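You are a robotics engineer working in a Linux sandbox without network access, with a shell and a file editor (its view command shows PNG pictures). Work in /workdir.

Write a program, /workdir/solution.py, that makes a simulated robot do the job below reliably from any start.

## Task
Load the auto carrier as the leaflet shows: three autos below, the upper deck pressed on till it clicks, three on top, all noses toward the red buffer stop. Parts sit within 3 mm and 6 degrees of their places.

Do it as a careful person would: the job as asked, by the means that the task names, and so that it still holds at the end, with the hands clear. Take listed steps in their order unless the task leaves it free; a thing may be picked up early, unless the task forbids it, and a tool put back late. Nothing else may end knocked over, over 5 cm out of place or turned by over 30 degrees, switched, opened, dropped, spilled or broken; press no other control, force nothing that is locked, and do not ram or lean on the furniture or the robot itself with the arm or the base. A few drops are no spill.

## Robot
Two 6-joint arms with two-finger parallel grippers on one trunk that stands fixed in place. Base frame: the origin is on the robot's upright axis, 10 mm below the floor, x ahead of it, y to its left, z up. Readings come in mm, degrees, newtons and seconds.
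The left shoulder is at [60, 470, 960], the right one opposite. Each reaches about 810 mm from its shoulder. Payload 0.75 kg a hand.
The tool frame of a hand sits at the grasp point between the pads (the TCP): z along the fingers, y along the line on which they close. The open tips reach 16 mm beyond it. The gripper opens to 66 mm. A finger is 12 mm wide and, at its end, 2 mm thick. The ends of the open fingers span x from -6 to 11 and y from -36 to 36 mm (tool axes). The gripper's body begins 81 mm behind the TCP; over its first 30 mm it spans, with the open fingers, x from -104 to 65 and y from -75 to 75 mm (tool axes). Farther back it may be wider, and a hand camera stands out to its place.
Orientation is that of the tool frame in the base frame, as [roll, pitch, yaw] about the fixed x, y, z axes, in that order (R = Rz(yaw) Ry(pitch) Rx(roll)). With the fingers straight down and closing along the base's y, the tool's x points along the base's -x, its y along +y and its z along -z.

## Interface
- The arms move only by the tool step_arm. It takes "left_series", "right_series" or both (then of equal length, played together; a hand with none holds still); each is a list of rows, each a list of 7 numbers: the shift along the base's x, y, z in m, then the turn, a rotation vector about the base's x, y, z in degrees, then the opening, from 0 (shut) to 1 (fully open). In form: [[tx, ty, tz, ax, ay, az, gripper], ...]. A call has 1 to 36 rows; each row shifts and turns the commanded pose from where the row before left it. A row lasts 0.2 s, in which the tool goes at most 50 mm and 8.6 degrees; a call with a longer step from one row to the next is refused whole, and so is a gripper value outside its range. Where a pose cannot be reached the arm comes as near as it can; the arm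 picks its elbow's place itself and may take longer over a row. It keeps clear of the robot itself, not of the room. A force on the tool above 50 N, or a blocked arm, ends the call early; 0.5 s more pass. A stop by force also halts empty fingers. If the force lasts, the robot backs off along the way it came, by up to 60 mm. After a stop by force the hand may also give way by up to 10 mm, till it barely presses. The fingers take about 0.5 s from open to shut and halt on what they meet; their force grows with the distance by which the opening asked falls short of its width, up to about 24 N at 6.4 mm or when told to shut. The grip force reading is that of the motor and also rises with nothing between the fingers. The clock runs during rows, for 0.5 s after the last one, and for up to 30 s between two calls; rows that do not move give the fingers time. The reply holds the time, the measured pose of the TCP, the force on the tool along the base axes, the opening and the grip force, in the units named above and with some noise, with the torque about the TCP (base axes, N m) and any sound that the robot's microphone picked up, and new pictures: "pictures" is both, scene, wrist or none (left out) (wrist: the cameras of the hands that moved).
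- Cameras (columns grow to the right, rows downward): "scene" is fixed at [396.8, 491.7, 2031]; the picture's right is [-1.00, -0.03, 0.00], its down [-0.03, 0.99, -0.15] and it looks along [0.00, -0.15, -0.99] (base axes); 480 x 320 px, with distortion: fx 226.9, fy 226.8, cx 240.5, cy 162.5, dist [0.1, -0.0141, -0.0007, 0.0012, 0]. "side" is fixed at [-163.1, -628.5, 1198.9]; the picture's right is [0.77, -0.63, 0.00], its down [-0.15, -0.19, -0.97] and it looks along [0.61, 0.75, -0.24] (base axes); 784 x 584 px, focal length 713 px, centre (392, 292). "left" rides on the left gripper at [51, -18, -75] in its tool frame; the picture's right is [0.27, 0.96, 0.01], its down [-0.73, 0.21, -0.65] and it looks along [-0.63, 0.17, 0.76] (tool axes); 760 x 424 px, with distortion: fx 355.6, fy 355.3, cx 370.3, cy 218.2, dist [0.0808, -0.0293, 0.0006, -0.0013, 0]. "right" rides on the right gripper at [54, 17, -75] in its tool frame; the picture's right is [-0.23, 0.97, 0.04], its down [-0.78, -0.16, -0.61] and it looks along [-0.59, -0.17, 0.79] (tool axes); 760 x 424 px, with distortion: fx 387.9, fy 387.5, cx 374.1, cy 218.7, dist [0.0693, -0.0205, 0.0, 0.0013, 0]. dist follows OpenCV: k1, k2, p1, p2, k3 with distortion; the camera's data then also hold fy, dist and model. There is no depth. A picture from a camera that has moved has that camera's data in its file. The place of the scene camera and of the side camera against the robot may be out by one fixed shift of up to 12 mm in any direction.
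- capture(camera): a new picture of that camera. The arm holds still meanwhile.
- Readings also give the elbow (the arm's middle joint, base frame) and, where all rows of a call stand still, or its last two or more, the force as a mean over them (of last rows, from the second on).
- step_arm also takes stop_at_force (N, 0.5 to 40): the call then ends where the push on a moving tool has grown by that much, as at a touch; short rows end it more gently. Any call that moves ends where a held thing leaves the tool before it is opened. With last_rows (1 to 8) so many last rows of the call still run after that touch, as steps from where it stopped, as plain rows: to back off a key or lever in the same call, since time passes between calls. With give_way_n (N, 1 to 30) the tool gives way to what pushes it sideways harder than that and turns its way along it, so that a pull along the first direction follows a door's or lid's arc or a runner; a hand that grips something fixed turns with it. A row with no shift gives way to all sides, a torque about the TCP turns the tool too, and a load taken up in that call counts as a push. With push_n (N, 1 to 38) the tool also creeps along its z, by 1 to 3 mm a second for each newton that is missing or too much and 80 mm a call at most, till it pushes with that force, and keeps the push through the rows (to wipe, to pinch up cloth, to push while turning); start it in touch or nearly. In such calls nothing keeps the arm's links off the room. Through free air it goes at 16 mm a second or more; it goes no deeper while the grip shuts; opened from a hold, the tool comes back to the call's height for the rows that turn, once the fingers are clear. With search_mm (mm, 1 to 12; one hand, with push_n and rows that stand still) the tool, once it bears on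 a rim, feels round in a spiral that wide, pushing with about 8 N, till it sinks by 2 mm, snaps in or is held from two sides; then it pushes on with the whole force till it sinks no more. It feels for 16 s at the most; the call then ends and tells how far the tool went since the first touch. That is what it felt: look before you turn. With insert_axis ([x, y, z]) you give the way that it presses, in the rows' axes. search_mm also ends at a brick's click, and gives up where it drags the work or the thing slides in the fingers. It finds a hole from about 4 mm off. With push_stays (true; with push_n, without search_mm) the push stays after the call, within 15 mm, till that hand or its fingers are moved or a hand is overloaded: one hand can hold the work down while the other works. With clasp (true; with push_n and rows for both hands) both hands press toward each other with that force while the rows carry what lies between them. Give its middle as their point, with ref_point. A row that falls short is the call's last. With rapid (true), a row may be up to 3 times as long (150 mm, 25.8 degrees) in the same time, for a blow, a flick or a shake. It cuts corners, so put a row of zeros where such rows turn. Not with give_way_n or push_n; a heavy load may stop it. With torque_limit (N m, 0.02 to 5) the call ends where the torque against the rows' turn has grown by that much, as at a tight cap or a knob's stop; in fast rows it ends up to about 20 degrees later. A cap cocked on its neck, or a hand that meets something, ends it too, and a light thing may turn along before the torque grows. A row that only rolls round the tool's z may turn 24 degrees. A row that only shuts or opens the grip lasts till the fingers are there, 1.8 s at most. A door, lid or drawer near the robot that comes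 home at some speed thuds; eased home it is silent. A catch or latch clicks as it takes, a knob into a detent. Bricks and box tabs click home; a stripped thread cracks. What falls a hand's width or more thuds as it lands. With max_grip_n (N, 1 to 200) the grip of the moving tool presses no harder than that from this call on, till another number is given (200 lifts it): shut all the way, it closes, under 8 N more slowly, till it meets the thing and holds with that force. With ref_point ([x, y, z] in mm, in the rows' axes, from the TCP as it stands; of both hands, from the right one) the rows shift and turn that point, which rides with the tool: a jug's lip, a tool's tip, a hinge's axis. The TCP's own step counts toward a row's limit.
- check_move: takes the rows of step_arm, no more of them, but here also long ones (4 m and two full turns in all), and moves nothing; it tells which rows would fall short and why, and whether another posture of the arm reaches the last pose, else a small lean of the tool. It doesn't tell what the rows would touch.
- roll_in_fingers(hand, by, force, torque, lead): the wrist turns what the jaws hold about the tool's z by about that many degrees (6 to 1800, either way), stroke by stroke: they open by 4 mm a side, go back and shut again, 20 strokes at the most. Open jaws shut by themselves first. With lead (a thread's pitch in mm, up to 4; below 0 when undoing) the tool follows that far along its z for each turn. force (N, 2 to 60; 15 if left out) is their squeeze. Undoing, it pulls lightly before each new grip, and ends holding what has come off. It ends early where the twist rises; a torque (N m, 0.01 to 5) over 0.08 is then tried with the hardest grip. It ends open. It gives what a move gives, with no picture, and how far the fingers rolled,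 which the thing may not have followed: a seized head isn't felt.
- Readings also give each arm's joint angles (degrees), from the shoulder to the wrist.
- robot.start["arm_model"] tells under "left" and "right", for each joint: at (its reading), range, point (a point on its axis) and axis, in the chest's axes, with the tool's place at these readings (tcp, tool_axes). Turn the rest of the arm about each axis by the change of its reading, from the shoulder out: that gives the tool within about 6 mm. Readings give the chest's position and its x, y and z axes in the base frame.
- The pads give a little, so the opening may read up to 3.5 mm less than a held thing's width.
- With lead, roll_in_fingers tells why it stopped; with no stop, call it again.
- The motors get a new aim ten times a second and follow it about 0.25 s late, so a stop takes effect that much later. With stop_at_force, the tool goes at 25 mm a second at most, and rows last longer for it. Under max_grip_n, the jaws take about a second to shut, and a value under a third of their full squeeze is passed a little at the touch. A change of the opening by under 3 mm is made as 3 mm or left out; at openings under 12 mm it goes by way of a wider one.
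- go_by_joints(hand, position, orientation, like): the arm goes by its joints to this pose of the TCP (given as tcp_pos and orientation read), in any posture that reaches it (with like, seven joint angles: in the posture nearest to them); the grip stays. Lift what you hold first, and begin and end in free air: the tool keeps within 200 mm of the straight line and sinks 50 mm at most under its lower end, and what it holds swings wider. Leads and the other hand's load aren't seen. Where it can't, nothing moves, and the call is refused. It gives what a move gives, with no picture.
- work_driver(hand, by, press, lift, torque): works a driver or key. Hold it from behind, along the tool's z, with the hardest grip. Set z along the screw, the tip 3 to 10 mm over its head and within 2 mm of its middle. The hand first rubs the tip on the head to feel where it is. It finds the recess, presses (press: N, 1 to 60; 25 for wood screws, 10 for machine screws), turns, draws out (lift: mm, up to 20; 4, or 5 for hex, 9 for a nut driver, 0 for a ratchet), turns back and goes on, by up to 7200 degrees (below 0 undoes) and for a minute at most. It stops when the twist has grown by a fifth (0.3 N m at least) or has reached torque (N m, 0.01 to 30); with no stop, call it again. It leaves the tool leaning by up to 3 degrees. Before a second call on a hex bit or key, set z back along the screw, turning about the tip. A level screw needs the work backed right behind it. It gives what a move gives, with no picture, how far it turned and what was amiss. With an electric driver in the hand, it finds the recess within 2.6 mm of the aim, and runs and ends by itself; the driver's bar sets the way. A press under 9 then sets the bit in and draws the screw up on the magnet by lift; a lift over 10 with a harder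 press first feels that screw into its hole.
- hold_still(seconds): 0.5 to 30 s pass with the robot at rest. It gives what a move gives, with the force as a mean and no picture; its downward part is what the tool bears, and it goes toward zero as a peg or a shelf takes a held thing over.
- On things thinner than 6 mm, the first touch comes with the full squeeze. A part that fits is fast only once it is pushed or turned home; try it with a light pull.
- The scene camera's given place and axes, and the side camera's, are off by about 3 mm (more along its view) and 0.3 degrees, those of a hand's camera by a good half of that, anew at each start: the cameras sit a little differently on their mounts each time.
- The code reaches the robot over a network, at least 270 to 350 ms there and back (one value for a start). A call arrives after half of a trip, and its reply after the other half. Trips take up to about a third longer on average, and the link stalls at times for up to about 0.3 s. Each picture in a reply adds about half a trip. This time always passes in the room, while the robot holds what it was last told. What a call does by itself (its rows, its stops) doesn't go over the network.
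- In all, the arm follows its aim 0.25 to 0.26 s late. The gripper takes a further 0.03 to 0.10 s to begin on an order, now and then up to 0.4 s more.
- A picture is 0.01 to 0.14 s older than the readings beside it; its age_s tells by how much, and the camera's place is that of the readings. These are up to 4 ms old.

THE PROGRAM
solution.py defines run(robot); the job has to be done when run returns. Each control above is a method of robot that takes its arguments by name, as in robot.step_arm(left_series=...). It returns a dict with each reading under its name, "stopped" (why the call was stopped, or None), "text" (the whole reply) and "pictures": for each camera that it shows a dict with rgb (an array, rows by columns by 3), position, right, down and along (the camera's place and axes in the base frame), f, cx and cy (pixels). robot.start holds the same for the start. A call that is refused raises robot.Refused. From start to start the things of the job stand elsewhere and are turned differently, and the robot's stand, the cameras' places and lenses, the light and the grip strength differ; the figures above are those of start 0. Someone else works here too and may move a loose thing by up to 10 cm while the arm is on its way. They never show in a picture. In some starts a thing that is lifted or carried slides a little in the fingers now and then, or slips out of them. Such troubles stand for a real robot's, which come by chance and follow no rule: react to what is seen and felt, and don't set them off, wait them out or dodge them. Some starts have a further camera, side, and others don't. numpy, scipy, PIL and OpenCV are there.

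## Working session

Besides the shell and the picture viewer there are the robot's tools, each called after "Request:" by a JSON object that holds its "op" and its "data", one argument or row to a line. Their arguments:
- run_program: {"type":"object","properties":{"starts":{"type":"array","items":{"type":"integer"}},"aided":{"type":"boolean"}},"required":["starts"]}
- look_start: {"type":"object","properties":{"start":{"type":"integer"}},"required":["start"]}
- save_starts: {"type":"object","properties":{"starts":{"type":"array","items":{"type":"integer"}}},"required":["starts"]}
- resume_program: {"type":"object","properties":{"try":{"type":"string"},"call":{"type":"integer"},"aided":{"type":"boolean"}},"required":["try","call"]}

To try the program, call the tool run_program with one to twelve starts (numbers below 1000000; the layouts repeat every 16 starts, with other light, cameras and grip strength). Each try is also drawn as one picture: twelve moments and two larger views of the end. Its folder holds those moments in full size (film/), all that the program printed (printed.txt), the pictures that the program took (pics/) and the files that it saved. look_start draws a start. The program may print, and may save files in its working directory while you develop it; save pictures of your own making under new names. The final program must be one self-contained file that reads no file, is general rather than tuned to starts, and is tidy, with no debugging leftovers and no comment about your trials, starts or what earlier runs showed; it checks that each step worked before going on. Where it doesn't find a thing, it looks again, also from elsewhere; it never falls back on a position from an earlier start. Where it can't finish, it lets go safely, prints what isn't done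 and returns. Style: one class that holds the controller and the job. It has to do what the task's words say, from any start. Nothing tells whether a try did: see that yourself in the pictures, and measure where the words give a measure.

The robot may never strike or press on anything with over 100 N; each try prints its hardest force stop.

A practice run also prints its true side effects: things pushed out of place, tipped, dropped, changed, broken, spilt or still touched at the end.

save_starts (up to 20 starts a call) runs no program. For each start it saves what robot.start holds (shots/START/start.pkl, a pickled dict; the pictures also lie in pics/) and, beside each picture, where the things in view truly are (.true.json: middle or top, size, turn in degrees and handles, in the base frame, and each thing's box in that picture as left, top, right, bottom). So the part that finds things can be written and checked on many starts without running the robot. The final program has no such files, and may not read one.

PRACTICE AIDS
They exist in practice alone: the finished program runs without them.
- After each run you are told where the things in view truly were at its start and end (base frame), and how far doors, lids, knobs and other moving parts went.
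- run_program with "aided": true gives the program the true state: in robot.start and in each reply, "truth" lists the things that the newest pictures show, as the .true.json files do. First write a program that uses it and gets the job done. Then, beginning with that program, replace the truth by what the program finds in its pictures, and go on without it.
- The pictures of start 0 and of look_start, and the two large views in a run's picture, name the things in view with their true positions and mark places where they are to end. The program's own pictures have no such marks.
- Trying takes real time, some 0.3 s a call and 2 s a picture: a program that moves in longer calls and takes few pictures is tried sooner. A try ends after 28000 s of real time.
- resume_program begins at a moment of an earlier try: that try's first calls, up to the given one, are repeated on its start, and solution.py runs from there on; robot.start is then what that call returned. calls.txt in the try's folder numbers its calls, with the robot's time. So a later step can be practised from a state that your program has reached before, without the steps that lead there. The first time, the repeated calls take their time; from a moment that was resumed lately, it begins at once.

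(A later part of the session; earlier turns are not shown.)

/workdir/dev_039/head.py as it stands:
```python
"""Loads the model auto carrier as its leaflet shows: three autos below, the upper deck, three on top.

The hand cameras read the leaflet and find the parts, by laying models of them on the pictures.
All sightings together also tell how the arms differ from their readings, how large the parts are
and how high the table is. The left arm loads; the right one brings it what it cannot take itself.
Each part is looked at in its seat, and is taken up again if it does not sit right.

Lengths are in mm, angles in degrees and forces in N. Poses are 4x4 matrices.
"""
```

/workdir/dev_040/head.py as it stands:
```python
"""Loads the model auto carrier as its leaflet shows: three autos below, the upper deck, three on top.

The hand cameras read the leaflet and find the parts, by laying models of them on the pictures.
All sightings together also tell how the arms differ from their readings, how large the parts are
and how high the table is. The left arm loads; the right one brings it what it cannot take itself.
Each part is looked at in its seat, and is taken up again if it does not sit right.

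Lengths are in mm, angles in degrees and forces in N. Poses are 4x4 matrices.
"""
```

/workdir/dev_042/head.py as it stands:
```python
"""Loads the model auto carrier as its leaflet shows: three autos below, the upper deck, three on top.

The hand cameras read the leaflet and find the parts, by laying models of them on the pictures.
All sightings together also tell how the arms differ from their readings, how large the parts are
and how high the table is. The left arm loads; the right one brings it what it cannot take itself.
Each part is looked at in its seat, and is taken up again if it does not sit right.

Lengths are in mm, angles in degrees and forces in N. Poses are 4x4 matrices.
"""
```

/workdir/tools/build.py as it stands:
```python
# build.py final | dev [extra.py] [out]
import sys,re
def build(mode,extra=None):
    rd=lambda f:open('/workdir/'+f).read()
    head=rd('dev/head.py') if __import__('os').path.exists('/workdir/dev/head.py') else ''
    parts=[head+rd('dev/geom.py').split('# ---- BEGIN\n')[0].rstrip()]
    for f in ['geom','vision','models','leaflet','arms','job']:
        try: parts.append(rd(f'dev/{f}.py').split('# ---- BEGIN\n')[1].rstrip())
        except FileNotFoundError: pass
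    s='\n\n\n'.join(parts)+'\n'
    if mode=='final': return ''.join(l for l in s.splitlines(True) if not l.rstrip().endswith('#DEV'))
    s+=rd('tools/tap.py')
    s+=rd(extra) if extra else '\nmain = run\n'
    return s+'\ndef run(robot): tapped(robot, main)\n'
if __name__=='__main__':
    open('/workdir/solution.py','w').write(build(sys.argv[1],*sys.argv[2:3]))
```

```bash
cd /workdir && python3 tools/build.py final && wc -l solution.py && grep -n "DEV\|note(\|truth\|pickle\|open(\|traceback" solution.py; awk 'length>120' solution.py | wc -l; python3 -m pyflakes solution.py 2>&1 | head; python3 -c "import solution"; mkdir -p dev_045 && cp dev/*.py dev_045/ && cp solution.py dev_045/solution_045.py; diff dev_042/solution_042.py solution.py
```

```text
1936 solution.py
0
python3.13: No module named pyflakes
1125c1125,1126
<         return [found for found in fits if found.shown > 0.55 and self.in_base(view, found.pose)[2, 3] > lowest]
---
>         enough = 0.25 if self.holder(name) else 0.55
>         return [found for found in fits if found.shown > enough and self.in_base(view, found.pose)[2, 3] > lowest]
1393a1395,1401
>     def align_arms(self):
>         """Have both cameras sight one and the same part, so that the arms agree on where things are."""
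>         views = []
>         for name in sorted(AUTOS, key=lambda name: -self.things[name].pose[1, 3])[:3]:
>             if all(len({seen.arm.hand for seen in thing.sightings}) < 2 for thing in self.things.values()):
>                 self.sight(self.look(self.left, self.spots(name), 260, views), name, 70)
> 
1407a1416
>         self.attempt(self.align_arms)
```

Request:
{"op": "run_program", "data": {
  "starts": [162,163,164,165,166,167,168,169,170,171,172,173]
}}

```text
start 162: the program ran to its end; ended at 848 s after 362 calls; force stops 0; side effects: none; picture: runs/045_start162/film.png
truly, at the start (base frame, mm): auto carrier middle [468.0, 168.0, 822.0], turned -94.0 degrees; red model coupe middle [519.0, -277.0, 816.0], turned 179.0 degrees; orange model wagon middle [510.0, -186.0, 816.0], turned 113.0 degrees; yellow model pickup middle [460.0, -230.0, 816.0], turned 111.0 degrees; blue model van middle [439.0, -89.0, 816.0], turned 43.0 degrees; white model coupe middle [501.0, -71.0, 816.0], turned 129.0 degrees; teal model wagon middle [449.0, -159.0, 816.0], turned 37.0 degrees; upper deck middle [572.0, -147.0, 821.0], turned 100.0 degrees; sliding door of the long model boxcar middle [639.0, 190.0, 834.0], slid to -0.0 (shut 0.0, open 24.0); long model boxcar middle [654.0, 193.0, 830.0], turned -79.0 degrees; brake end truck of the long model boxcar middle [642.0, 255.0, 811.0], turned to -0.0 degrees (shut -15.0, open 15.0); plain end truck of the long model boxcar middle [667.0, 131.0, 811.0], turned to 0.0 degrees (shut -15.0, open 15.0); roofwalk model boxcar middle [693.0, 185.0, 831.0], turned -79.0 degrees; board of autos middle [511.0, -157.0, 805.0], turned -80.0 degrees
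truly, at the end (base frame, mm): auto carrier middle [470.0, 167.0, 822.0], turned -93.0 degrees; red model coupe middle [474.0, 241.0, 846.0], turned -92.0 degrees; orange model wagon middle [470.0, 167.0, 846.0], turned -93.0 degrees; yellow model pickup middle [467.0, 93.0, 846.0], turned -93.0 degrees; blue model van middle [475.0, 241.0, 869.0], turned -93.0 degrees; white model coupe middle [471.0, 167.0, 869.0], turned -93.0 degrees; teal model wagon middle [466.0, 93.0, 869.0], turned -93.0 degrees; upper deck middle [470.0, 167.0, 851.0], turned 87.0 degrees; board of autos middle [514.0, -160.0, 805.0], turned -80.0 degrees; auto carrier leaflet middle [377.0, 598.0, 931.0], turned -80.0 degrees
truly, parts that move: sliding door of the long model boxcar slides from 0 (shut) to 24 (open) mm: -0 at the start, -0 to -0 on the way, -0 at the end; brake end truck of the long model boxcar turns from -15 (shut) to 15 (open) degrees: -0 at the start, -0 to -0 on the way, -0 at the end; plain end truck of the long model boxcar turns from -15 (shut) to 15 (open) degrees: 0 at the start, 0 to 0 on the way, 0 at the end; tweezer leg turns from 0 (shut) to 3 (open) degrees: -0 at the start, -0 to -0 on the way, -0 at the end; outer plain end wheelset of the long model boxcar turns from 0 (shut) to 360 (open) degrees: 0 at the start, 0 to 0 on the way, 0 at the end; outer plain end wheelset of the roofwalk model box turns from 0 (shut) to 360 (open) degrees: 0 at the start, 0 to 0 on the way, 0 at the end; outer brake end wheelset of the long model boxcar turns from 0 (shut) to 360 (open) degrees: 0 at the start, 0 to 0 on the way, 0 at the end; inner brake end wheelset of the long model boxcar turns from 0 (shut) to 360 (open) degrees: 0 at the start, 0 to 0 on the way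, 0 at the end
The carrier is loaded.

start 163: the program ran to its end; ended at 666 s after 297 calls; force stops 0; side effects: none; picture: runs/045_start163/film.png
truly, at the start (base frame, mm): auto carrier middle [518.0, 285.0, 813.0], turned -75.0 degrees; red model coupe middle [480.0, 1.0, 807.0], turned -75.0 degrees; teal model wagon middle [489.0, -139.0, 807.0], turned -83.0 degrees; yellow model pickup middle [566.0, -90.0, 807.0], turned 6.0 degrees; blue model van middle [484.0, -66.0, 807.0], turned -32.0 degrees; white model coupe middle [544.0, -194.0, 807.0], turned -177.0 degrees; orange model wagon middle [529.0, -30.0, 807.0], turned 98.0 degrees; upper deck middle [625.0, -61.0, 812.0], turned 99.0 degrees; sliding door of the long model boxcar middle [656.0, 280.0, 826.0], slid to -0.0 (shut 0.0, open 25.0); long model boxcar middle [672.0, 284.0, 823.0], turned -75.0 degrees; brake end truck of the long model boxcar middle [655.0, 348.0, 803.0], turned to 0.0 degrees (shut -15.0, open 15.0); roofwalk model boxcar middle [711.0, 279.0, 822.0], turned -76.0 degrees; plain end truck of the long model boxcar middle [689.0, 221.0, 803.0], turned to 0.0 degrees (shut -15.0, open 15.0); heavily chipped model boxcar middle [748.0, 289.0, 822.0], turned -76.0 degrees; paint-stained mixing cup middle [724.0, 388.0, 813.0], turned -76.0 degrees; green craft mat middle [758.0, 297.0, 795.0], turned -76.0 degrees
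truly, at the end (base frame, mm): auto carrier middle [518.0, 285.0, 813.0], turned -75.0 degrees; red model coupe middle [499.0, 354.0, 836.0], turned -75.0 degrees; teal model wagon middle [518.0, 286.0, 836.0], turned -75.0 degrees; yellow model pickup middle [537.0, 216.0, 836.0], turned -75.0 degrees; blue model van middle [500.0, 354.0, 859.0], turned -75.0 degrees; white model coupe middle [519.0, 285.0, 859.0], turned -74.0 degrees; orange model wagon middle [538.0, 216.0, 859.0], turned -75.0 degrees; upper deck middle [518.0, 285.0, 841.0], turned 105.0 degrees; board of autos middle [556.0, -94.0, 796.0], turned -87.0 degrees
truly, parts that move: sliding door of the long model boxcar slides from 0 (shut) to 25 (open) mm: -0 at the start, -0 to -0 on the way, -0 at the end; brake end truck of the long model boxcar turns from -15 (shut) to 15 (open) degrees: 0 at the start, 0 to 0 on the way, 0 at the end; plain end truck of the long model boxcar turns from -15 (shut) to 15 (open) degrees: 0 at the start, 0 to 0 on the way, 0 at the end; tweezer leg turns from 0 (shut) to 3 (open) degrees: -0 at the start, -0 to -0 on the way, -0 at the end; outer plain end wheelset of the long model boxcar turns from 0 (shut) to 360 (open) degrees: 0 at the start, 0 to 0 on the way, 0 at the end; outer plain end wheelset of the roofwalk model box turns from 0 (shut) to 360 (open) degrees: 0 at the start, 0 to 0 on the way, 0 at the end; outer brake end wheelset of the long model boxcar turns from 0 (shut) to 360 (open) degrees: 0 at the start, 0 to 0 on the way, 0 at the end; inner brake end wheelset of the long model boxcar turns from 0 (shut) to 360 (open) degrees: 0 at the start, 0 to 0 on the way, 0 at the end
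The carrier is loaded.

start 164: the program ran to its end; ended at 563 s after 233 calls; force stops 0; side effects: none; picture: runs/045_start164/film.png
truly, at the start (base frame, mm): auto carrier middle [413.0, 277.0, 811.0], turned 162.0 degrees; red model coupe middle [386.0, -163.0, 806.0], turned -83.0 degrees; orange model wagon middle [400.0, 33.0, 806.0], turned -80.0 degrees; yellow model pickup middle [341.0, 44.0, 806.0], turned -132.0 degrees; blue model van middle [304.0, -140.0, 806.0], turned 121.0 degrees; white model coupe middle [323.0, -42.0, 806.0], turned -127.0 degrees; teal model wagon middle [386.0, -56.0, 806.0], turned -49.0 degrees; upper deck middle [453.0, -78.0, 810.0], turned 78.0 degrees; board of autos middle [390.0, -80.0, 795.0], turned -101.0 degrees; tweezer leg middle [564.0, -67.0, 797.0], turned to -0.0 degrees (shut 0.0, open 3.0); steel tweezers middle [571.0, -65.0, 794.0], turned -159.0 degrees; model auto transporter middle [585.0, -264.0, 885.0], turned -85.0 degrees; painting stand middle [585.0, -264.0, 849.0], turned -85.0 degrees
truly, at the end (base frame, mm): auto carrier middle [411.0, 276.0, 811.0], turned 161.0 degrees; red model coupe middle [474.0, 253.0, 834.0], turned 161.0 degrees; orange model wagon middle [411.0, 276.0, 833.0], turned 160.0 degrees; yellow model pickup middle [348.0, 298.0, 833.0], turned 161.0 degrees; blue model van middle [474.0, 254.0, 855.0], turned 161.0 degrees; white model coupe middle [411.0, 276.0, 854.0], turned 161.0 degrees; teal model wagon middle [347.0, 298.0, 854.0], turned 162.0 degrees; upper deck middle [411.0, 276.0, 838.0], turned 161.0 degrees; model auto transporter middle [585.0, -264.0, 885.0], turned -85.0 degrees; board of autos middle [390.0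, -80.0, 795.0], turned -101.0 degrees; painting stand middle [585.0, -264.0, 849.0], turned -85.0 degrees; sliding door of the long model boxcar middle [595.0, 335.0, 826.0], slid to -0.0 (shut 0.0, open 26.0); long model boxcar middle [611.0, 335.0, 822.0], turned -93.0 degrees; auto carrier leaflet middle [418.0, 651.0, 915.0], turned -89.0 degrees; tweezer leg middle [564.0, -67.0, 797.0], turned to -0.0 degrees (shut 0.0, open 3.0)
truly, parts that move: tweezer leg turns from 0 (shut) to 3 (open) degrees: -0 at the start, -0 to -0 on the way, -0 at the end; sliding door of the long model boxcar slides from 0 (shut) to 26 (open) mm: -0 at the start, -0 to -0 on the way, -0 at the end; plain end truck of the long model boxcar turns from -15 (shut) to 15 (open) degrees: 0 at the start, 0 to 0 on the way, 0 at the end; brake end truck of the long model boxcar turns from -15 (shut) to 15 (open) degrees: 0 at the start, 0 to 0 on the way, 0 at the end; outer plain end wheelset of the long model boxcar turns from 0 (shut) to 360 (open) degrees: 0 at the start, 0 to 0 on the way, 0 at the end; inner plain end wheelset of the long model boxcar turns from 0 (shut) to 360 (open) degrees: 0 at the start, 0 to 0 on the way, 0 at the end; inner brake end wheelset of the long model boxcar turns from 0 (shut) to 360 (open) degrees: 0 at the start, 0 to 0 on the way, 0 at the end; outer brake end wheelset of the long model boxcar turns from 0 (shut) to 360 (open) degrees: 0 at the start, 0 to 0 on the way, 0 at the end
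Setback: the yellow pickup has slipped out of the fingers.
Setback: the teal wagon is not where it was.
The carrier is loaded.

start 165: the program ran to its end; ended at 794 s after 353 calls; force stops 0; side effects: none; picture: runs/045_start165/film.png
truly, at the start (base frame, mm): auto carrier middle [474.0, 223.0, 825.0], turned 145.0 degrees; red model coupe middle [483.0, -235.0, 819.0], turned 53.0 degrees; teal model wagon middle [512.0, -25.0, 819.0], turned -22.0 degrees; yellow model pickup middle [442.0, -6.0, 819.0], turned 152.0 degrees; blue model van middle [515.0, -109.0, 819.0], turned 38.0 degrees; white model coupe middle [541.0, -164.0, 819.0], turned 4.0 degrees; orange model wagon middle [470.0, -165.0, 819.0], turned -138.0 degrees; upper deck middle [587.0, -84.0, 824.0], turned 99.0 degrees; board of autos middle [529.0, -93.0, 807.0], turned -81.0 degrees; sliding door of the long model boxcar middle [640.0, 280.0, 837.0], slid to 0.0 (shut 0.0, open 25.0); long model boxcar middle [656.0, 284.0, 833.0], turned -78.0 degrees; plain end truck of the long model boxcar middle [669.0, 221.0, 814.0], turned to 0.0 degrees (shut -15.0, open 15.0); brake end truck of the long model boxcar middle [642.0, 347.0, 814.0], turned to 0.0 degrees (shut -15.0, open 15.0); roofwalk model boxcar middle [695.0, 277.0, 833.0], turned -78.0 degrees
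truly, at the end (base frame, mm): auto carrier middle [473.0, 224.0, 825.0], turned 145.0 degrees; red model coupe middle [531.0, 183.0, 848.0], turned 146.0 degrees; teal model wagon middle [473.0, 224.0, 848.0], turned 145.0 degrees; yellow model pickup middle [415.0, 265.0, 848.0], turned 145.0 degrees; blue model van middle [531.0, 183.0, 870.0], turned 144.0 degrees; white model coupe middle [473.0, 224.0, 870.0], turned 144.0 degrees; orange model wagon middle [414.0, 265.0, 870.0], turned 145.0 degrees; upper deck middle [473.0, 224.0, 853.0], turned 145.0 degrees; board of autos middle [530.0, -92.0, 807.0], turned -81.0 degrees; sliding door of the long model boxcar middle [640.0, 280.0, 837.0], slid to 0.0 (shut 0.0, open 25.0)
truly, parts that move: sliding door of the long model boxcar slides from 0 (shut) to 25 (open) mm: 0 at the start, 0 to 0 on the way, 0 at the end; plain end truck of the long model boxcar turns from -15 (shut) to 15 (open) degrees: 0 at the start, 0 to 0 on the way, 0 at the end; brake end truck of the long model boxcar turns from -15 (shut) to 15 (open) degrees: 0 at the start, 0 to 0 on the way, 0 at the end; tweezer leg turns from 0 (shut) to 3 (open) degrees: -0 at the start, -0 to -0 on the way, -0 at the end; inner brake end wheelset of the long model boxcar turns from 0 (shut) to 360 (open) degrees: 0 at the start, 0 to 0 on the way, 0 at the end; inner plain end wheelset of the long model boxcar turns from 0 (shut) to 360 (open) degrees: 0 at the start, 0 to 0 on the way, 0 at the end; outer plain end wheelset of the long model boxcar turns from 0 (shut) to 360 (open) degrees: 0 at the start, 0 to 0 on the way, 0 at the end; outer brake end wheelset of the long model boxcar turns from 0 (shut) to 360 (open) degrees: 0 at the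 start, 0 to 0 on the way, 0 at the end
The carrier is loaded.

start 166: the program ran to its end; ended at 706 s after 296 calls; force stops 0; side effects: none; picture: runs/045_start166/film.png
truly, at the start (base frame, mm): auto carrier middle [417.0, 370.0, 819.0], turned -152.0 degrees; red model coupe middle [495.0, -68.0, 813.0], turned 77.0 degrees; teal model wagon middle [415.0, -118.0, 811.0], turned -14.0 degrees; yellow model pickup middle [498.0, -133.0, 813.0], turned -163.0 degrees; blue model van middle [448.0, 44.0, 813.0], turned -150.0 degrees; white model coupe middle [512.0, 41.0, 813.0], turned 72.0 degrees; orange model wagon middle [437.0, -56.0, 813.0], turned -177.0 degrees; upper deck middle [567.0, -37.0, 817.0], turned 93.0 degrees; sliding door of the long model boxcar middle [591.0, 372.0, 832.0], slid to -0.0 (shut 0.0, open 25.0); long model boxcar middle [606.0, 375.0, 829.0], turned -77.0 degrees; plain end truck of the long model boxcar middle [621.0, 311.0, 809.0], turned to 0.0 degrees (shut -15.0, open 15.0); roofwalk model boxcar middle [646.0, 369.0, 828.0], turned -78.0 degrees; brake end truck of the long model boxcar middle [592.0, 439.0, 809.0], turned to 0.0 degrees (shut -15.0, open 15.0); heavily chipped model boxcar middle [682.0, 377.0, 826.0], turned -78.0 degrees
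truly, at the end (base frame, mm): auto carrier middle [417.0, 370.0, 819.0], turned -152.0 degrees; red model coupe middle [477.0, 402.0, 842.0], turned -151.0 degrees; teal model wagon middle [416.0, 369.0, 842.0], turned -152.0 degrees; yellow model pickup middle [356.0, 337.0, 841.0], turned -152.0 degrees; blue model van middle [476.0, 402.0, 864.0], turned -151.0 degrees; white model coupe middle [416.0, 370.0, 863.0], turned -152.0 degrees; orange model wagon middle [356.0, 337.0, 862.0], turned -152.0 degrees; upper deck middle [416.0, 370.0, 846.0], turned 28.0 degrees; sliding door of the long model boxcar middle [591.0, 372.0, 832.0], slid to -0.0 (shut 0.0, open 25.0); board of autos middle [504.0, -60.0, 802.0], turned -93.0 degrees; long model boxcar middle [606.0, 375.0, 829.0], turned -77.0 degrees; inner plain end wheelset of the long model boxcar middle [619.0, 321.0, 808.0], turned to 0.0 degrees (shut 0.0, open 360.0)
truly, parts that move: sliding door of the long model boxcar slides from 0 (shut) to 25 (open) mm: -0 at the start, -0 to -0 on the way, -0 at the end; plain end truck of the long model boxcar turns from -15 (shut) to 15 (open) degrees: 0 at the start, 0 to 0 on the way, 0 at the end; brake end truck of the long model boxcar turns from -15 (shut) to 15 (open) degrees: 0 at the start, 0 to 0 on the way, 0 at the end; tweezer leg turns from 0 (shut) to 3 (open) degrees: -0 at the start, -0 to -0 on the way, -0 at the end; outer brake end wheelset of the long model boxcar turns from 0 (shut) to 360 (open) degrees: 0 at the start, 0 to 0 on the way, 0 at the end; outer plain end wheelset of the long model boxcar turns from 0 (shut) to 360 (open) degrees: 0 at the start, 0 to 0 on the way, 0 at the end; inner brake end wheelset of the long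 model boxcar turns from 0 (shut) to 360 (open) degrees: 0 at the start, 0 to 0 on the way, 0 at the end; inner plain end wheelset of the long model boxcar turns from 0 (shut) to 360 (open) degrees: 0 at the start, 0 to 0 on the way, 0 at the end
Setback: the yellow pickup has slipped out of the fingers.
Setback: the yellow pickup is not where it was.
Setback: the white coupe is not where it was.
The carrier is loaded.

start 167: the program ran to its end; ended at 804 s after 355 calls; force stops 0; side effects: none; picture: runs/045_start167/film.png
truly, at the start (base frame, mm): auto carrier middle [447.0, 225.0, 815.0], turned 107.0 degrees; red model coupe middle [465.0, -250.0, 809.0], turned -124.0 degrees; orange model wagon middle [405.0, -58.0, 809.0], turned -69.0 degrees; yellow model pickup middle [464.0, -49.0, 809.0], turned 91.0 degrees; blue model van middle [473.0, -153.0, 809.0], turned -89.0 degrees; white model coupe middle [400.0, -228.0, 809.0], turned 130.0 degrees; teal model wagon middle [420.0, -135.0, 809.0], turned -82.0 degrees; upper deck middle [543.0, -175.0, 814.0], turned 104.0 degrees; board of autos middle [474.0, -145.0, 798.0], turned -87.0 degrees; sliding door of the long model boxcar middle [608.0, 191.0, 827.0], slid to -0.0 (shut 0.0, open 25.0); long model boxcar middle [624.0, 193.0, 823.0], turned -82.0 degrees; plain end truck of the long model boxcar middle [633.0, 130.0, 804.0], turned to 0.0 degrees (shut -15.0, open 15.0); brake end truck of the long model boxcar middle [615.0, 256.0, 804.0], turned to -0.0 degrees (shut -15.0, open 15.0); roofwalk model boxcar middle [663.0, 183.0, 824.0], turned -82.0 degrees; model auto transporter middle [686.0, -279.0, 896.0], turned -123.0 degrees; tweezer leg middle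 [671.0, -123.0, 800.0], turned to -0.0 degrees (shut 0.0, open 3.0)
truly, at the end (base frame, mm): auto carrier middle [445.0, 224.0, 815.0], turned 107.0 degrees; red model coupe middle [466.0, 155.0, 838.0], turned 107.0 degrees; orange model wagon middle [445.0, 224.0, 838.0], turned 107.0 degrees; yellow model pickup middle [424.0, 293.0, 838.0], turned 107.0 degrees; blue model van middle [466.0, 155.0, 861.0], turned 107.0 degrees; white model coupe middle [445.0, 224.0, 861.0], turned 107.0 degrees; teal model wagon middle [424.0, 294.0, 861.0], turned 106.0 degrees; upper deck middle [445.0, 224.0, 843.0], turned -73.0 degrees; board of autos middle [477.0, -145.0, 798.0], turned -87.0 degrees; auto carrier leaflet middle [382.0, 613.0, 917.0], turned -76.0 degrees; model auto transporter middle [686.0, -279.0, 896.0], turned -123.0 degrees; sliding door of the long model boxcar middle [608.0, 191.0, 827.0], slid to -0.0 (shut 0.0, open 25.0)
truly, parts that move: sliding door of the long model boxcar slides from 0 (shut) to 25 (open) mm: -0 at the start, -0 to -0 on the way, -0 at the end; plain end truck of the long model boxcar turns from -15 (shut) to 15 (open) degrees: 0 at the start, 0 to 0 on the way, 0 at the end; brake end truck of the long model boxcar turns from -15 (shut) to 15 (open) degrees: -0 at the start, -0 to -0 on the way, -0 at the end; tweezer leg turns from 0 (shut) to 3 (open) degrees: -0 at the start, -0 to -0 on the way, -0 at the end; inner brake end wheelset of the long model boxcar turns from 0 (shut) to 360 (open) degrees: 0 at the start, 0 to 0 on the way, 0 at the end; inner plain end wheelset of the long model boxcar turns from 0 (shut) to 360 (open) degrees: 0 at the start, 0 to 0 on the way, 0 at the end; outer plain end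 wheelset of the long model boxcar turns from 0 (shut) to 360 (open) degrees: 0 at the start, 0 to 0 on the way, 0 at the end; outer brake end wheelset of the long model boxcar turns from 0 (shut) to 360 (open) degrees: 0 at the start, 0 to 0 on the way, 0 at the end
The carrier is loaded.

start 168: the program ran to its end; ended at 680 s after 292 calls; force stops 0; side effects: none; picture: runs/045_start168/film.png
truly, at the start (base frame, mm): auto carrier middle [393.0, 156.0, 827.0], turned 97.0 degrees; red model coupe middle [424.0, -280.0, 820.0], turned 97.0 degrees; orange model wagon middle [447.0, -172.0, 820.0], turned 125.0 degrees; yellow model pickup middle [468.0, -263.0, 820.0], turned 99.0 degrees; blue model van middle [356.0, -119.0, 820.0], turned 114.0 degrees; white model coupe middle [358.0, -202.0, 820.0], turned 121.0 degrees; teal model wagon middle [482.0, -77.0, 820.0], turned 161.0 degrees; upper deck middle [517.0, -227.0, 826.0], turned -81.0 degrees; board of autos middle [440.0, -189.0, 809.0], turned -76.0 degrees; model auto transporter middle [641.0, -309.0, 902.0], turned -90.0 degrees; sliding door of the long model boxcar middle [577.0, 170.0, 839.0], slid to -0.0 (shut 0.0, open 25.0); tweezer leg middle [645.0, -114.0, 811.0], turned to -0.0 degrees (shut 0.0, open 3.0); long model boxcar middle [593.0, 172.0, 835.0], turned -85.0 degrees; painting stand middle [641.0, -309.0, 864.0], turned -90.0 degrees; plain end truck of the long model boxcar middle [599.0, 106.0, 815.0], turned to 0.0 degrees (shut -15.0, open 15.0); rod tube stopper middle [656.0, -45.0, 814.0], turned -19.0 degrees
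truly, at the end (base frame, mm): auto carrier middle [393.0, 156.0, 827.0], turned 97.0 degrees; red model coupe middle [403.0, 79.0, 852.0], turned 97.0 degrees; orange model wagon middle [393.0, 156.0, 852.0], turned 97.0 degrees; yellow model pickup middle [383.0, 233.0, 852.0], turned 97.0 degrees; blue model van middle [403.0, 79.0, 877.0], turned 96.0 degrees; white model coupe middle [393.0, 156.0, 877.0], turned 96.0 degrees; teal model wagon middle [383.0, 233.0, 877.0], turned 97.0 degrees; upper deck middle [393.0, 156.0, 858.0], turned -83.0 degrees; board of autos middle [440.0, -189.0, 809.0], turned -76.0 degrees; model auto transporter middle [641.0, -309.0, 902.0], turned -90.0 degrees; auto carrier leaflet middle [353.0, 607.0, 936.0], turned -83.0 degrees; painting stand middle [641.0, -309.0, 864.0], turned -90.0 degrees; sliding door of the long model boxcar middle [577.0, 170.0, 839.0], slid to -0.0 (shut 0.0, open 25.0); outer brake end wheelset of the long model boxcar middle [586.0, 246.0, 814.0], turned to 0.0 degrees (shut 0.0, open 360.0); brake end truck of the long model boxcar middle [587.0, 237.0, 815.0], turned to -0.0 degrees (shut -15.0, open 15.0); long model boxcar middle [593.0, 172.0, 835.0], turned -85.0 degrees
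truly, parts that move: sliding door of the long model boxcar slides from 0 (shut) to 25 (open) mm: -0 at the start, -0 to -0 on the way, -0 at the end; tweezer leg turns from 0 (shut) to 3 (open) degrees: -0 at the start, -0 to -0 on the way, -0 at the end; plain end truck of the long model boxcar turns from -15 (shut) to 15 (open) degrees: 0 at the start, 0 to 0 on the way, 0 at the end; brake end truck of the long model boxcar turns from -15 (shut) to 15 (open) degrees: -0 at the start, -0 to -0 on the way, -0 at the end; outer plain end wheelset of the long model boxcar turns from 0 (shut) to 360 (open) degrees: 0 at the start, 0 to 0 on the way, 0 at the end; inner brake end wheelset of the long model boxcar turns from 0 (shut) to 360 (open) degrees: 0 at the start, 0 to 0 on the way, 0 at the end; inner plain end wheelset of the long model boxcar turns from 0 (shut) to 360 (open) degrees: 0 at the start, 0 to 0 on the way, 0 at the end; outer brake end wheelset of the long model boxcar turns from 0 (shut) to 360 (open) degrees: 0 at the start, 0 to 0 on the way, 0 at the end
The carrier is loaded.

start 169: the program ran to its end; ended at 633 s after 267 calls; force stops 0; side effects: none; picture: runs/045_start169/film.png
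truly, at the start (base frame, mm): auto carrier middle [468.0, 260.0, 811.0], turned 106.0 degrees; red model coupe middle [521.0, -203.0, 806.0], turned -40.0 degrees; teal model wagon middle [438.0, -65.0, 804.0], turned 9.0 degrees; yellow model pickup middle [516.0, -137.0, 806.0], turned -29.0 degrees; blue model van middle [458.0, -190.0, 804.0], turned 8.0 degrees; white model coupe middle [430.0, 12.0, 806.0], turned 107.0 degrees; orange model wagon middle [484.0, -1.0, 806.0], turned -61.0 degrees; upper deck middle [571.0, -90.0, 810.0], turned 105.0 degrees; board of autos middle [517.0, -99.0, 795.0], turned -80.0 degrees; sliding door of the long model boxcar middle [620.0, 303.0, 824.0], slid to 0.0 (shut 0.0, open 25.0); long model boxcar middle [635.0, 306.0, 821.0], turned -79.0 degrees; plain end truck of the long model boxcar middle [648.0, 243.0, 801.0], turned to 0.0 degrees (shut -15.0, open 15.0); brake end truck of the long model boxcar middle [623.0, 369.0, 801.0], turned to 0.0 degrees (shut -15.0, open 15.0); roofwalk model boxcar middle [674.0, 298.0, 820.0], turned -79.0 degrees
truly, at the end (base frame, mm): auto carrier middle [467.0, 260.0, 811.0], turned 106.0 degrees; red model coupe middle [487.0, 192.0, 834.0], turned 106.0 degrees; teal model wagon middle [467.0, 260.0, 834.0], turned 106.0 degrees; yellow model pickup middle [447.0, 328.0, 834.0], turned 106.0 degrees; blue model van middle [487.0, 193.0, 856.0], turned 106.0 degrees; white model coupe middle [467.0, 260.0, 856.0], turned 106.0 degrees; orange model wagon middle [447.0, 327.0, 856.0], turned 105.0 degrees; upper deck middle [467.0, 260.0, 839.0], turned 106.0 degrees; board of autos middle [517.0, -96.0, 795.0], turned -80.0 degrees; auto carrier leaflet middle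 [383.0, 660.0, 924.0], turned -80.0 degrees; sliding door of the long model boxcar middle [620.0, 303.0, 824.0], slid to 0.0 (shut 0.0, open 25.0)
truly, parts that move: sliding door of the long model boxcar slides from 0 (shut) to 25 (open) mm: 0 at the start, 0 to 0 on the way, 0 at the end; plain end truck of the long model boxcar turns from -15 (shut) to 15 (open) degrees: 0 at the start, 0 to 0 on the way, 0 at the end; brake end truck of the long model boxcar turns from -15 (shut) to 15 (open) degrees: 0 at the start, 0 to 0 on the way, 0 at the end; tweezer leg turns from 0 (shut) to 3 (open) degrees: -0 at the start, -0 to -0 on the way, -0 at the end; inner plain end wheelset of the long model boxcar turns from 0 (shut) to 360 (open) degrees: 0 at the start, 0 to 0 on the way, 0 at the end; inner brake end wheelset of the long model boxcar turns from 0 (shut) to 360 (open) degrees: 0 at the start, 0 to 0 on the way, 0 at the end; outer brake end wheelset of the long model boxcar turns from 0 (shut) to 360 (open) degrees: 0 at the start, 0 to 0 on the way, 0 at the end; outer plain end wheelset of the long model boxcar turns from 0 (shut) to 360 (open) degrees: 0 at the start, 0 to 0 on the way, 0 at the end
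Setback: the teal wagon is not where it was.
The carrier is loaded.

start 170: the program ran to its end; ended at 670 s after 292 calls; force stops 0; side effects: none; picture: runs/045_start170/film.png
truly, at the start (base frame, mm): auto carrier middle [501.0, 160.0, 822.0], turned 38.0 degrees; red model coupe middle [470.0, -294.0, 815.0], turned -31.0 degrees; orange model wagon middle [466.0, -204.0, 815.0], turned 110.0 degrees; yellow model pickup middle [534.0, -268.0, 815.0], turned -89.0 degrees; blue model van middle [476.0, -75.0, 815.0], turned 133.0 degrees; white model coupe middle [525.0, -145.0, 815.0], turned -73.0 degrees; teal model wagon middle [438.0, -116.0, 815.0], turned -61.0 degrees; upper deck middle [578.0, -192.0, 820.0], turned 93.0 degrees; board of autos middle [523.0, -176.0, 804.0], turned -82.0 degrees; sliding door of the long model boxcar middle [659.0, 172.0, 834.0], slid to 0.0 (shut 0.0, open 25.0); long model boxcar middle [676.0, 174.0, 831.0], turned -84.0 degrees; plain end truck of the long model boxcar middle [683.0, 108.0, 810.0], turned to 0.0 degrees (shut -15.0, open 15.0); brake end truck of the long model boxcar middle [668.0, 240.0, 810.0], turned to -0.0 degrees (shut -15.0, open 15.0); roofwalk model boxcar middle [714.0, 163.0, 829.0], turned -84.0 degrees
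truly, at the end (base frame, mm): auto carrier middle [501.0, 160.0, 822.0], turned 38.0 degrees; red model coupe middle [445.0, 116.0, 845.0], turned 38.0 degrees; orange model wagon middle [501.0, 160.0, 846.0], turned 38.0 degrees; yellow model pickup middle [558.0, 204.0, 846.0], turned 38.0 degrees; blue model van middle [445.0, 115.0, 867.0], turned 38.0 degrees; white model coupe middle [501.0, 160.0, 868.0], turned 38.0 degrees; teal model wagon middle [558.0, 204.0, 869.0], turned 38.0 degrees; upper deck middle [501.0, 160.0, 850.0], turned -142.0 degrees; auto carrier leaflet middle [413.0, 558.0, 928.0], turned -81.0 degrees; board of autos middle [523.0, -176.0, 804.0], turned -82.0 degrees
truly, parts that move: sliding door of the long model boxcar slides from 0 (shut) to 25 (open) mm: 0 at the start, 0 to 0 on the way, 0 at the end; plain end truck of the long model boxcar turns from -15 (shut) to 15 (open) degrees: 0 at the start, 0 to 0 on the way, 0 at the end; brake end truck of the long model boxcar turns from -15 (shut) to 15 (open) degrees: -0 at the start, -0 to -0 on the way, -0 at the end; tweezer leg turns from 0 (shut) to 3 (open) degrees: -0 at the start, -0 to -0 on the way, -0 at the end; outer plain end wheelset of the long model boxcar turns from 0 (shut) to 360 (open) degrees: 0 at the start, 0 to 0 on the way, 0 at the end; inner plain end wheelset of the long model boxcar turns from 0 (shut) to 360 (open) degrees: 0 at the start, 0 to 0 on the way, 0 at the end; inner brake end wheelset of the long model boxcar turns from 0 (shut) to 360 (open) degrees: 0 at the start, 0 to 0 on the way, 0 at the end
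The carrier is loaded.

start 171: the program ran to its end; ended at 655 s after 270 calls; force stops 0; side effects: none; picture: runs/045_start171/film.png
truly, at the start (base frame, mm): auto carrier middle [450.0, 283.0, 817.0], turned -105.0 degrees; red model coupe middle [346.0, -94.0, 810.0], turned -142.0 degrees; teal model wagon middle [360.0, 48.0, 810.0], turned 18.0 degrees; yellow model pickup middle [428.0, -184.0, 810.0], turned -137.0 degrees; blue model van middle [356.0, -162.0, 810.0], turned 82.0 degrees; white model coupe middle [414.0, -116.0, 810.0], turned -111.0 degrees; orange model wagon middle [362.0, -34.0, 810.0], turned 170.0 degrees; upper deck middle [501.0, -34.0, 815.0], turned 78.0 degrees; board of autos middle [420.0, -65.0, 798.0], turned -93.0 degrees; model auto transporter middle [619.0, -203.0, 891.0], turned -94.0 degrees; tweezer leg middle [624.0, -34.0, 800.0], turned to -0.0 degrees (shut 0.0, open 3.0); painting stand middle [619.0, -203.0, 854.0], turned -94.0 degrees; steel tweezers middle [631.0, -33.0, 797.0], turned -173.0 degrees; sliding door of the long model boxcar middle [614.0, 261.0, 827.0], slid to -0.0 (shut 0.0, open 24.0)
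truly, at the end (base frame, mm): auto carrier middle [454.0, 282.0, 817.0], turned -105.0 degrees; red model coupe middle [474.0, 356.0, 842.0], turned -105.0 degrees; teal model wagon middle [454.0, 282.0, 842.0], turned -105.0 degrees; yellow model pickup middle [435.0, 207.0, 842.0], turned -105.0 degrees; blue model van middle [474.0, 357.0, 866.0], turned -105.0 degrees; white model coupe middle [454.0, 282.0, 866.0], turned -105.0 degrees; orange model wagon middle [435.0, 207.0, 866.0], turned -105.0 degrees; upper deck middle [454.0, 282.0, 847.0], turned -105.0 degrees; model auto transporter middle [619.0, -203.0, 891.0], turned -94.0 degrees; board of autos middle [425.0, -64.0, 798.0], turned -93.0 degrees; painting stand middle [619.0, -203.0, 854.0], turned -94.0 degrees; sliding door of the long model boxcar middle [614.0, 261.0, 827.0], slid to -0.0 (shut 0.0, open 24.0); long model boxcar middle [630.0, 260.0, 824.0], turned -94.0 degrees; kit box lid middle [631.0, -518.0, 843.0], turned -55.0 degrees
truly, parts that move: tweezer leg turns from 0 (shut) to 3 (open) degrees: -0 at the start, -0 to -0 on the way, -0 at the end; sliding door of the long model boxcar slides from 0 (shut) to 24 (open) mm: -0 at the start, -0 to -0 on the way, -0 at the end; plain end truck of the long model boxcar turns from -15 (shut) to 15 (open) degrees: 0 at the start, 0 to 0 on the way, 0 at the end; brake end truck of the long model boxcar turns from -15 (shut) to 15 (open) degrees: -0 at the start, -0 to -0 on the way, -0 at the end; outer brake end wheelset of the long model boxcar turns from 0 (shut) to 360 (open) degrees: 0 at the start, 0 to 0 on the way, 0 at the end; inner brake end wheelset of the long model boxcar turns from 0 (shut) to 360 (open) degrees: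 0 at the start, 0 to 0 on the way, 0 at the end; inner plain end wheelset of the long model boxcar turns from 0 (shut) to 360 (open) degrees: 0 at the start, 0 to 0 on the way, 0 at the end; outer plain end wheelset of the long model boxcar turns from 0 (shut) to 360 (open) degrees: 0 at the start, 0 to 0 on the way, 0 at the end
Setback: the yellow pickup is not where it was.
Setback: the deck is not where it was.
Setback: the deck is not where it was.
The carrier is loaded.

start 172: the program ran to its end; ended at 652 s after 273 calls; force stops 0; side effects: none; picture: runs/045_start172/film.png
truly, at the start (base frame, mm): auto carrier middle [491.0, 179.0, 820.0], turned -127.0 degrees; red model coupe middle [369.0, -32.0, 815.0], turned 73.0 degrees; orange model wagon middle [412.0, -275.0, 815.0], turned -20.0 degrees; yellow model pickup middle [411.0, -30.0, 815.0], turned -85.0 degrees; blue model van middle [439.0, -118.0, 815.0], turned 105.0 degrees; white model coupe middle [460.0, -213.0, 815.0], turned 171.0 degrees; teal model wagon middle [397.0, -127.0, 815.0], turned 94.0 degrees; upper deck middle [516.0, -129.0, 820.0], turned 99.0 degrees; board of autos middle [456.0, -138.0, 804.0], turned -81.0 degrees; sliding door of the long model boxcar middle [675.0, 166.0, 834.0], slid to 0.0 (shut 0.0, open 26.0); long model boxcar middle [691.0, 164.0, 830.0], turned -98.0 degrees; plain end truck of the long model boxcar middle [682.0, 98.0, 810.0], turned to 0.0 degrees (shut -15.0, open 15.0); brake end truck of the long model boxcar middle [700.0, 229.0, 810.0], turned to 0.0 degrees (shut -15.0, open 15.0); roofwalk model boxcar middle [725.0, 144.0, 829.0], turned -98.0 degrees
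truly, at the end (base frame, mm): auto carrier middle [491.0, 179.0, 820.0], turned -127.0 degrees; red model coupe middle [534.0, 236.0, 843.0], turned -127.0 degrees; orange model wagon middle [491.0, 179.0, 843.0], turned -126.0 degrees; yellow model pickup middle [449.0, 123.0, 843.0], turned -128.0 degrees; blue model van middle [534.0, 235.0, 865.0], turned -127.0 degrees; white model coupe middle [491.0, 179.0, 865.0], turned -127.0 degrees; teal model wagon middle [449.0, 123.0, 865.0], turned -127.0 degrees; upper deck middle [491.0, 179.0, 848.0], turned -127.0 degrees; board of autos middle [454.0, -136.0, 804.0], turned -80.0 degrees; model auto transporter middle [678.0, -322.0, 890.0], turned -91.0 degrees; auto carrier leaflet middle [550.0, 565.0, 927.0], turned -98.0 degrees
truly, parts that move: sliding door of the long model boxcar slides from 0 (shut) to 26 (open) mm: 0 at the start, 0 to 0 on the way, 0 at the end; plain end truck of the long model boxcar turns from -15 (shut) to 15 (open) degrees: 0 at the start, 0 to 0 on the way, 0 at the end; brake end truck of the long model boxcar turns from -15 (shut) to 15 (open) degrees: 0 at the start, 0 to 0 on the way, 0 at the end; tweezer leg turns from 0 (shut) to 3 (open) degrees: -0 at the start, -0 to -0 on the way, -0 at the end; outer plain end wheelset of the long model boxcar turns from 0 (shut) to 360 (open) degrees: 0 at the start, 0 to 0 on the way, 0 at the end; inner plain end wheelset of the long model boxcar turns from 0 (shut) to 360 (open) degrees: 0 at the start, 0 to 0 on the way, 0 at the end; outer brake end wheelset of the long model boxcar turns from 0 (shut) to 360 (open) degrees: 0 at the start, 0 to 0 on the way, 0 at the end; inner brake end wheelset of the long model boxcar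 turns from 0 (shut) to 360 (open) degrees: 0 at the start, 0 to 0 on the way, 0 at the end
Setback: the red coupe has slipped out of the fingers.
Setback: the orange wagon is not where it was.
The carrier is loaded.

start 173: the program ran to its end; ended at 716 s after 303 calls; force stops 0; side effects: none; picture: runs/045_start173/film.png
truly, at the start (base frame, mm): auto carrier middle [466.0, 274.0, 824.0], turned -3.0 degrees; red model coupe middle [360.0, -55.0, 817.0], turned 146.0 degrees; orange model wagon middle [400.0, -295.0, 817.0], turned 105.0 degrees; yellow model pickup middle [408.0, -208.0, 817.0], turned -153.0 degrees; blue model van middle [378.0, -149.0, 817.0], turned -38.0 degrees; white model coupe middle [322.0, -248.0, 817.0], turned -127.0 degrees; teal model wagon middle [425.0, -90.0, 817.0], turned 58.0 degrees; upper deck middle [494.0, -116.0, 822.0], turned -105.0 degrees; board of autos middle [409.0, -170.0, 805.0], turned -95.0 degrees; model auto transporter middle [586.0, -310.0, 904.0], turned -97.0 degrees; painting stand middle [586.0, -310.0, 864.0], turned -97.0 degrees; sliding door of the long model boxcar middle [624.0, 201.0, 834.0], slid to 0.0 (shut 0.0, open 24.0); tweezer leg middle [632.0, -144.0, 807.0], turned to -0.0 degrees (shut 0.0, open 3.0); long model boxcar middle [640.0, 200.0, 831.0], turned -94.0 degrees; plain end truck of the long model boxcar middle [636.0, 137.0, 811.0], turned to 0.0 degrees (shut -15.0, open 15.0); steel tweezers middle [640.0, -145.0, 804.0], turned 172.0 degrees
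truly, at the end (base frame, mm): auto carrier middle [466.0, 277.0, 824.0], turned -5.0 degrees; red model coupe middle [392.0, 284.0, 848.0], turned -5.0 degrees; orange model wagon middle [466.0, 277.0, 849.0], turned -4.0 degrees; yellow model pickup middle [540.0, 270.0, 849.0], turned -4.0 degrees; blue model van middle [391.0, 284.0, 871.0], turned -5.0 degrees; white model coupe middle [465.0, 277.0, 872.0], turned -5.0 degrees; teal model wagon middle [540.0, 269.0, 873.0], turned -5.0 degrees; upper deck middle [466.0, 277.0, 854.0], turned -5.0 degrees; board of autos middle [409.0, -171.0, 805.0], turned -95.0 degrees; model auto transporter middle [586.0, -310.0, 904.0], turned -97.0 degrees; painting stand middle [586.0, -310.0, 864.0], turned -97.0 degrees; auto carrier leaflet middle [470.0, 586.0, 931.0], turned -94.0 degrees; kit box lid middle [567.0, -581.0, 849.0], turned -99.0 degrees; sliding door of the long model boxcar middle [624.0, 201.0, 834.0], slid to 0.0 (shut 0.0, open 24.0); kit box middle [567.0, -581.0, 831.0], turned -99.0 degrees; long model boxcar middle [640.0, 200.0, 831.0], turned -94.0 degrees
truly, parts that move: sliding door of the long model boxcar slides from 0 (shut) to 24 (open) mm: 0 at the start, 0 to 0 on the way, 0 at the end; tweezer leg turns from 0 (shut) to 3 (open) degrees: -0 at the start, -0 to -0 on the way, -0 at the end; plain end truck of the long model boxcar turns from -15 (shut) to 15 (open) degrees: 0 at the start, 0 to 0 on the way, -0 at the end; brake end truck of the long model boxcar turns from -15 (shut) to 15 (open) degrees: -0 at the start, -0 to -0 on the way, -0 at the end; outer brake end wheelset of the heavily chipped mo turns from 0 (shut) to 360 (open) degrees: 0 at the start, -0.2 to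 0 on the way, -0 at the end; inner plain end wheelset of the long model boxcar turns from 0 (shut) to 360 (open) degrees: 0 at the start, -0.2 to 0 on the way, -0.2 at the end
The carrier is loaded.
```

```bash
cd /workdir && cat exp/chk040.py; ls runs/045_start162 runs/045_start162/film; ls runs/045_start162/pics | head -8; grep -i -n "snap\|click" runs/045_start162/calls.txt | head; head -5 runs/045_start162/calls.txt; cat dev/leaflet.py | head -60
```

```text
import numpy as np
# carrier, six autos (as listed), deck: x, y, z, turn
E={
138:[(502,160,822,38),(445,115,845,38),(501,159,846,38),(558,203,846,38),(445,115,867,37),(501,159,868,38),(559,203,869,38),(502,159,850,-142)],
139:[(451,283,817,-106),(472,357,842,-106),(450,283,842,-106),(430,209,842,-105),(471,358,866,-106),(450,283,866,-105),(430,208,866,-106),(451,283,847,-106)],
140:[(491,179,820,-127),(534,236,843,-127),(491,179,843,-127),(449,123,843,-126),(533,235,865,-127),(491,179,865,-127),(449,122,865,-127),(491,179,848,-127)],
141:[(467,273,824,-3),(392,277,848,-3),(466,273,849,-3),(540,269,849,-3),(392,278,871,-3),(466,273,872,-3),(540,269,873,-3),(466,273,854,-3)],
142:[(468,225,826,-5),(398,232,848,-4),(467,225,848,-5),(537,219,849,-5),(398,232,869,-6),(467,226,870,-5),(537,220,871,-6),(467,225,853,-5)],
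143:[(543,135,813,20),(476,111,835,20),(542,136,836,20),(610,160,837,20),(476,111,857,19),(543,135,858,20),(609,159,859,20),(543,135,841,20)],
144:[(454,221,833,-134),(508,276,859,-134),(454,221,858,-135),(400,165,857,-134),(508,276,883,-133),(454,221,882,-134),(400,165,881,-134),(454,221,863,-134)],
145:[(541,337,824,-104),(557,402,846,-104),(541,337,846,-104),(525,271,846,-104),(557,403,867,-104),(541,337,867,-103),(524,271,867,-104),(541,337,851,-104)],
146:[(468,168,822,-94),(473,241,846,-94),(468,168,846,-94),(462,94,846,-94),(473,241,869,-94),(468,167,869,-94),(463,94,869,-94),(468,168,851,86)],
147:[(517,285,813,-75),(499,354,836,-75),(518,285,836,-74),(537,216,836,-75),(499,354,859,-74),(518,285,859,-74),(537,216,859,-75),(517,285,841,105)],
148:[(412,278,811,162),(475,257,834,162),(412,278,833,162),(348,299,833,161),(475,258,855,162),(412,278,854,162),(349,299,854,163),(412,278,838,162)],
149:[(474,223,825,145),(532,182,848,145),(474,223,848,145),(415,264,847,146),(532,182,870,145),(474,222,870,145),(415,263,870,145),(474,223,853,145)]}
for s,P in E.items():
    P=np.array(P,float);c=P[0];a=np.radians(c[3]);R=np.array([[np.cos(a),np.sin(a)],[-np.sin(a),np.cos(a)]])
    L=(P[1:,:2]-c[:2])@R.T;pitch=(L[2,0]+L[5,0]-L[0,0]-L[3,0])/4
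    L[:6,0]-=np.tile([-pitch,0,pitch],2)
    yaw=(P[1:7,3]-c[3]+180)%360-180
    print(s,'scale %.3f'%(pitch/72),'worst mm %.1f'%np.linalg.norm(L,axis=1).max(),'worst deg',np.abs(yaw).max(),'deck z/scale %.1f'%((P[7,2]-c[2])/(pitch/72)),'level gap/scale %.1f'%((P[4:7,2]-P[1:4,2]).mean()/(pitch/72)))
runs/045_start162:
calls.txt
film
film.png
pics
printed.txt
solution.py

runs/045_start162/film:
00_0s.png
01_42s.png
02_89s.png
03_127s.png
04_166s.png
05_210s.png
06_270s.png
07_345s.png
08_441s.png
09_557s.png
10_689s.png
11_848s.png
000_left.json
000_left.png
000_right.json
000_right.png
000_scene.json
000_scene.png
000_side.json
000_side.png
1 1.6 s step_arm
2 4.2 s step_arm
3 4.5 s capture
4 9.1 s step_arm
5 9.4 s capture
from models import *
# ---- BEGIN
# ----------------------------------------------------------- the leaflet

PAGE = np.array([402.0, 293.0])
PAGE_LEAN = 30.0
DRAWINGS = [
    (0.35, [(14, 6), (287, 6), (287, 25), (14, 25)]),
    (0.80, [(15, 106), (24, 90), (36, 89), (130, 112), (121, 128)]),
    (0.45, [(143, 115), (152, 97), (164, 97), (259, 119), (249, 136)]),
    (0.45, [(271, 119), (280, 101), (301, 100), (388, 122), (379, 140)]),
    (0.70, [(287, 84), (292, 76), (373, 92), (369, 101)]),
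    (0.40, [(15, 248), (36, 222), (116, 239), (130, 252), (121, 270)]),
    (0.80, [(143, 226), (166, 201), (243, 216), (259, 231), (249, 249)]),
    (0.35, [(268, 161), (388, 161), (388, 173), (268, 173)]),
    (0.75, [(271, 217), (388, 217), (388, 245), (271, 245)]),
]
# Where the page shows the auto of each bay: the lower ones, then the upper ones, rearmost first.
DRAWN_AUTOS = [[(175, 84)], [(201, 89)], [(227, 95)],
               [(47, 210), (301, 231)], [(73, 216), (329, 231)], [(98, 221), (357, 231)]]
DRAWN_TINTS = {"red": (0.20, 0.12), "orange": (0.13, 0.16), "yellow": (0.12, 0.32),
               "teal": (-0.06, 0.02), "blue": (-0.09, -0.35), "white": (0.02, 0.06)}


def page_pattern(cell):
    """How dark the page's print is, in cells of this size (mm)."""
    page = np.zeros(PAGE[::-1].astype(int), np.float32)
    for darkness, corners in DRAWINGS:
        cv2.fillPoly(page, [np.int32(corners)], darkness)
    for spots in DRAWN_AUTOS:
        cv2.ellipse(page, spots[0], (11, 5), 11, 0, 360, 0.6, -1)
    return cv2.resize(page, None, fx=1 / cell, fy=1 / cell, interpolation=cv2.INTER_AREA)


def unfold(view, H, size, cell):
    """The colours of a plane that H (mm to pixels) maps into the picture, and where it is seen."""
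    H = H @ [[cell, 0, cell / 2], [0, cell, cell / 2], [0, 0, 1]]
    rgb, seen = (cv2.warpPerspective(image, H, size, flags=cv2.WARP_INVERSE_MAP | cv2.INTER_LINEAR)
                 for image in (view.smooth + 2, view.clear.astype(np.float32)))
    return rgb, (seen > 0.99).astype(np.float32)


def flatten(view, H, size, cell):
    """How much darker than the paper around it each cell of such a plane is, and where it is seen."""
    rgb, seen = unfold(view, H, size, cell)
    grey = rgb.mean(2) + 1
    return 1 - grey / cv2.morphologyEx(grey, cv2.MORPH_CLOSE, np.ones((2 * int(22 / cell) + 1,) * 2)), seen


def correlation(image, seen, pattern):
    """At each place, how well a pattern fits the seen part of an image, weighted by how much of it is seen."""
    def over(a, b):
        return cv2.filter2D(a, -1, b / b.size, borderType=cv2.BORDER_CONSTANT)

    flat = np.ones_like(pattern)
    n = np.maximum(over(seen, flat), 0.01)
    a, b = over(image * seen, flat) / n, over(seen, pattern) / n
    spread = (over(image ** 2 * seen, flat) / n - a ** 2 + 0.003) * (over(seen, pattern ** 2) / n - b ** 2 + 0.003)
    return (over(image * seen, pattern) / n - a * b) * np.sqrt(n / np.abs(spread))
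```

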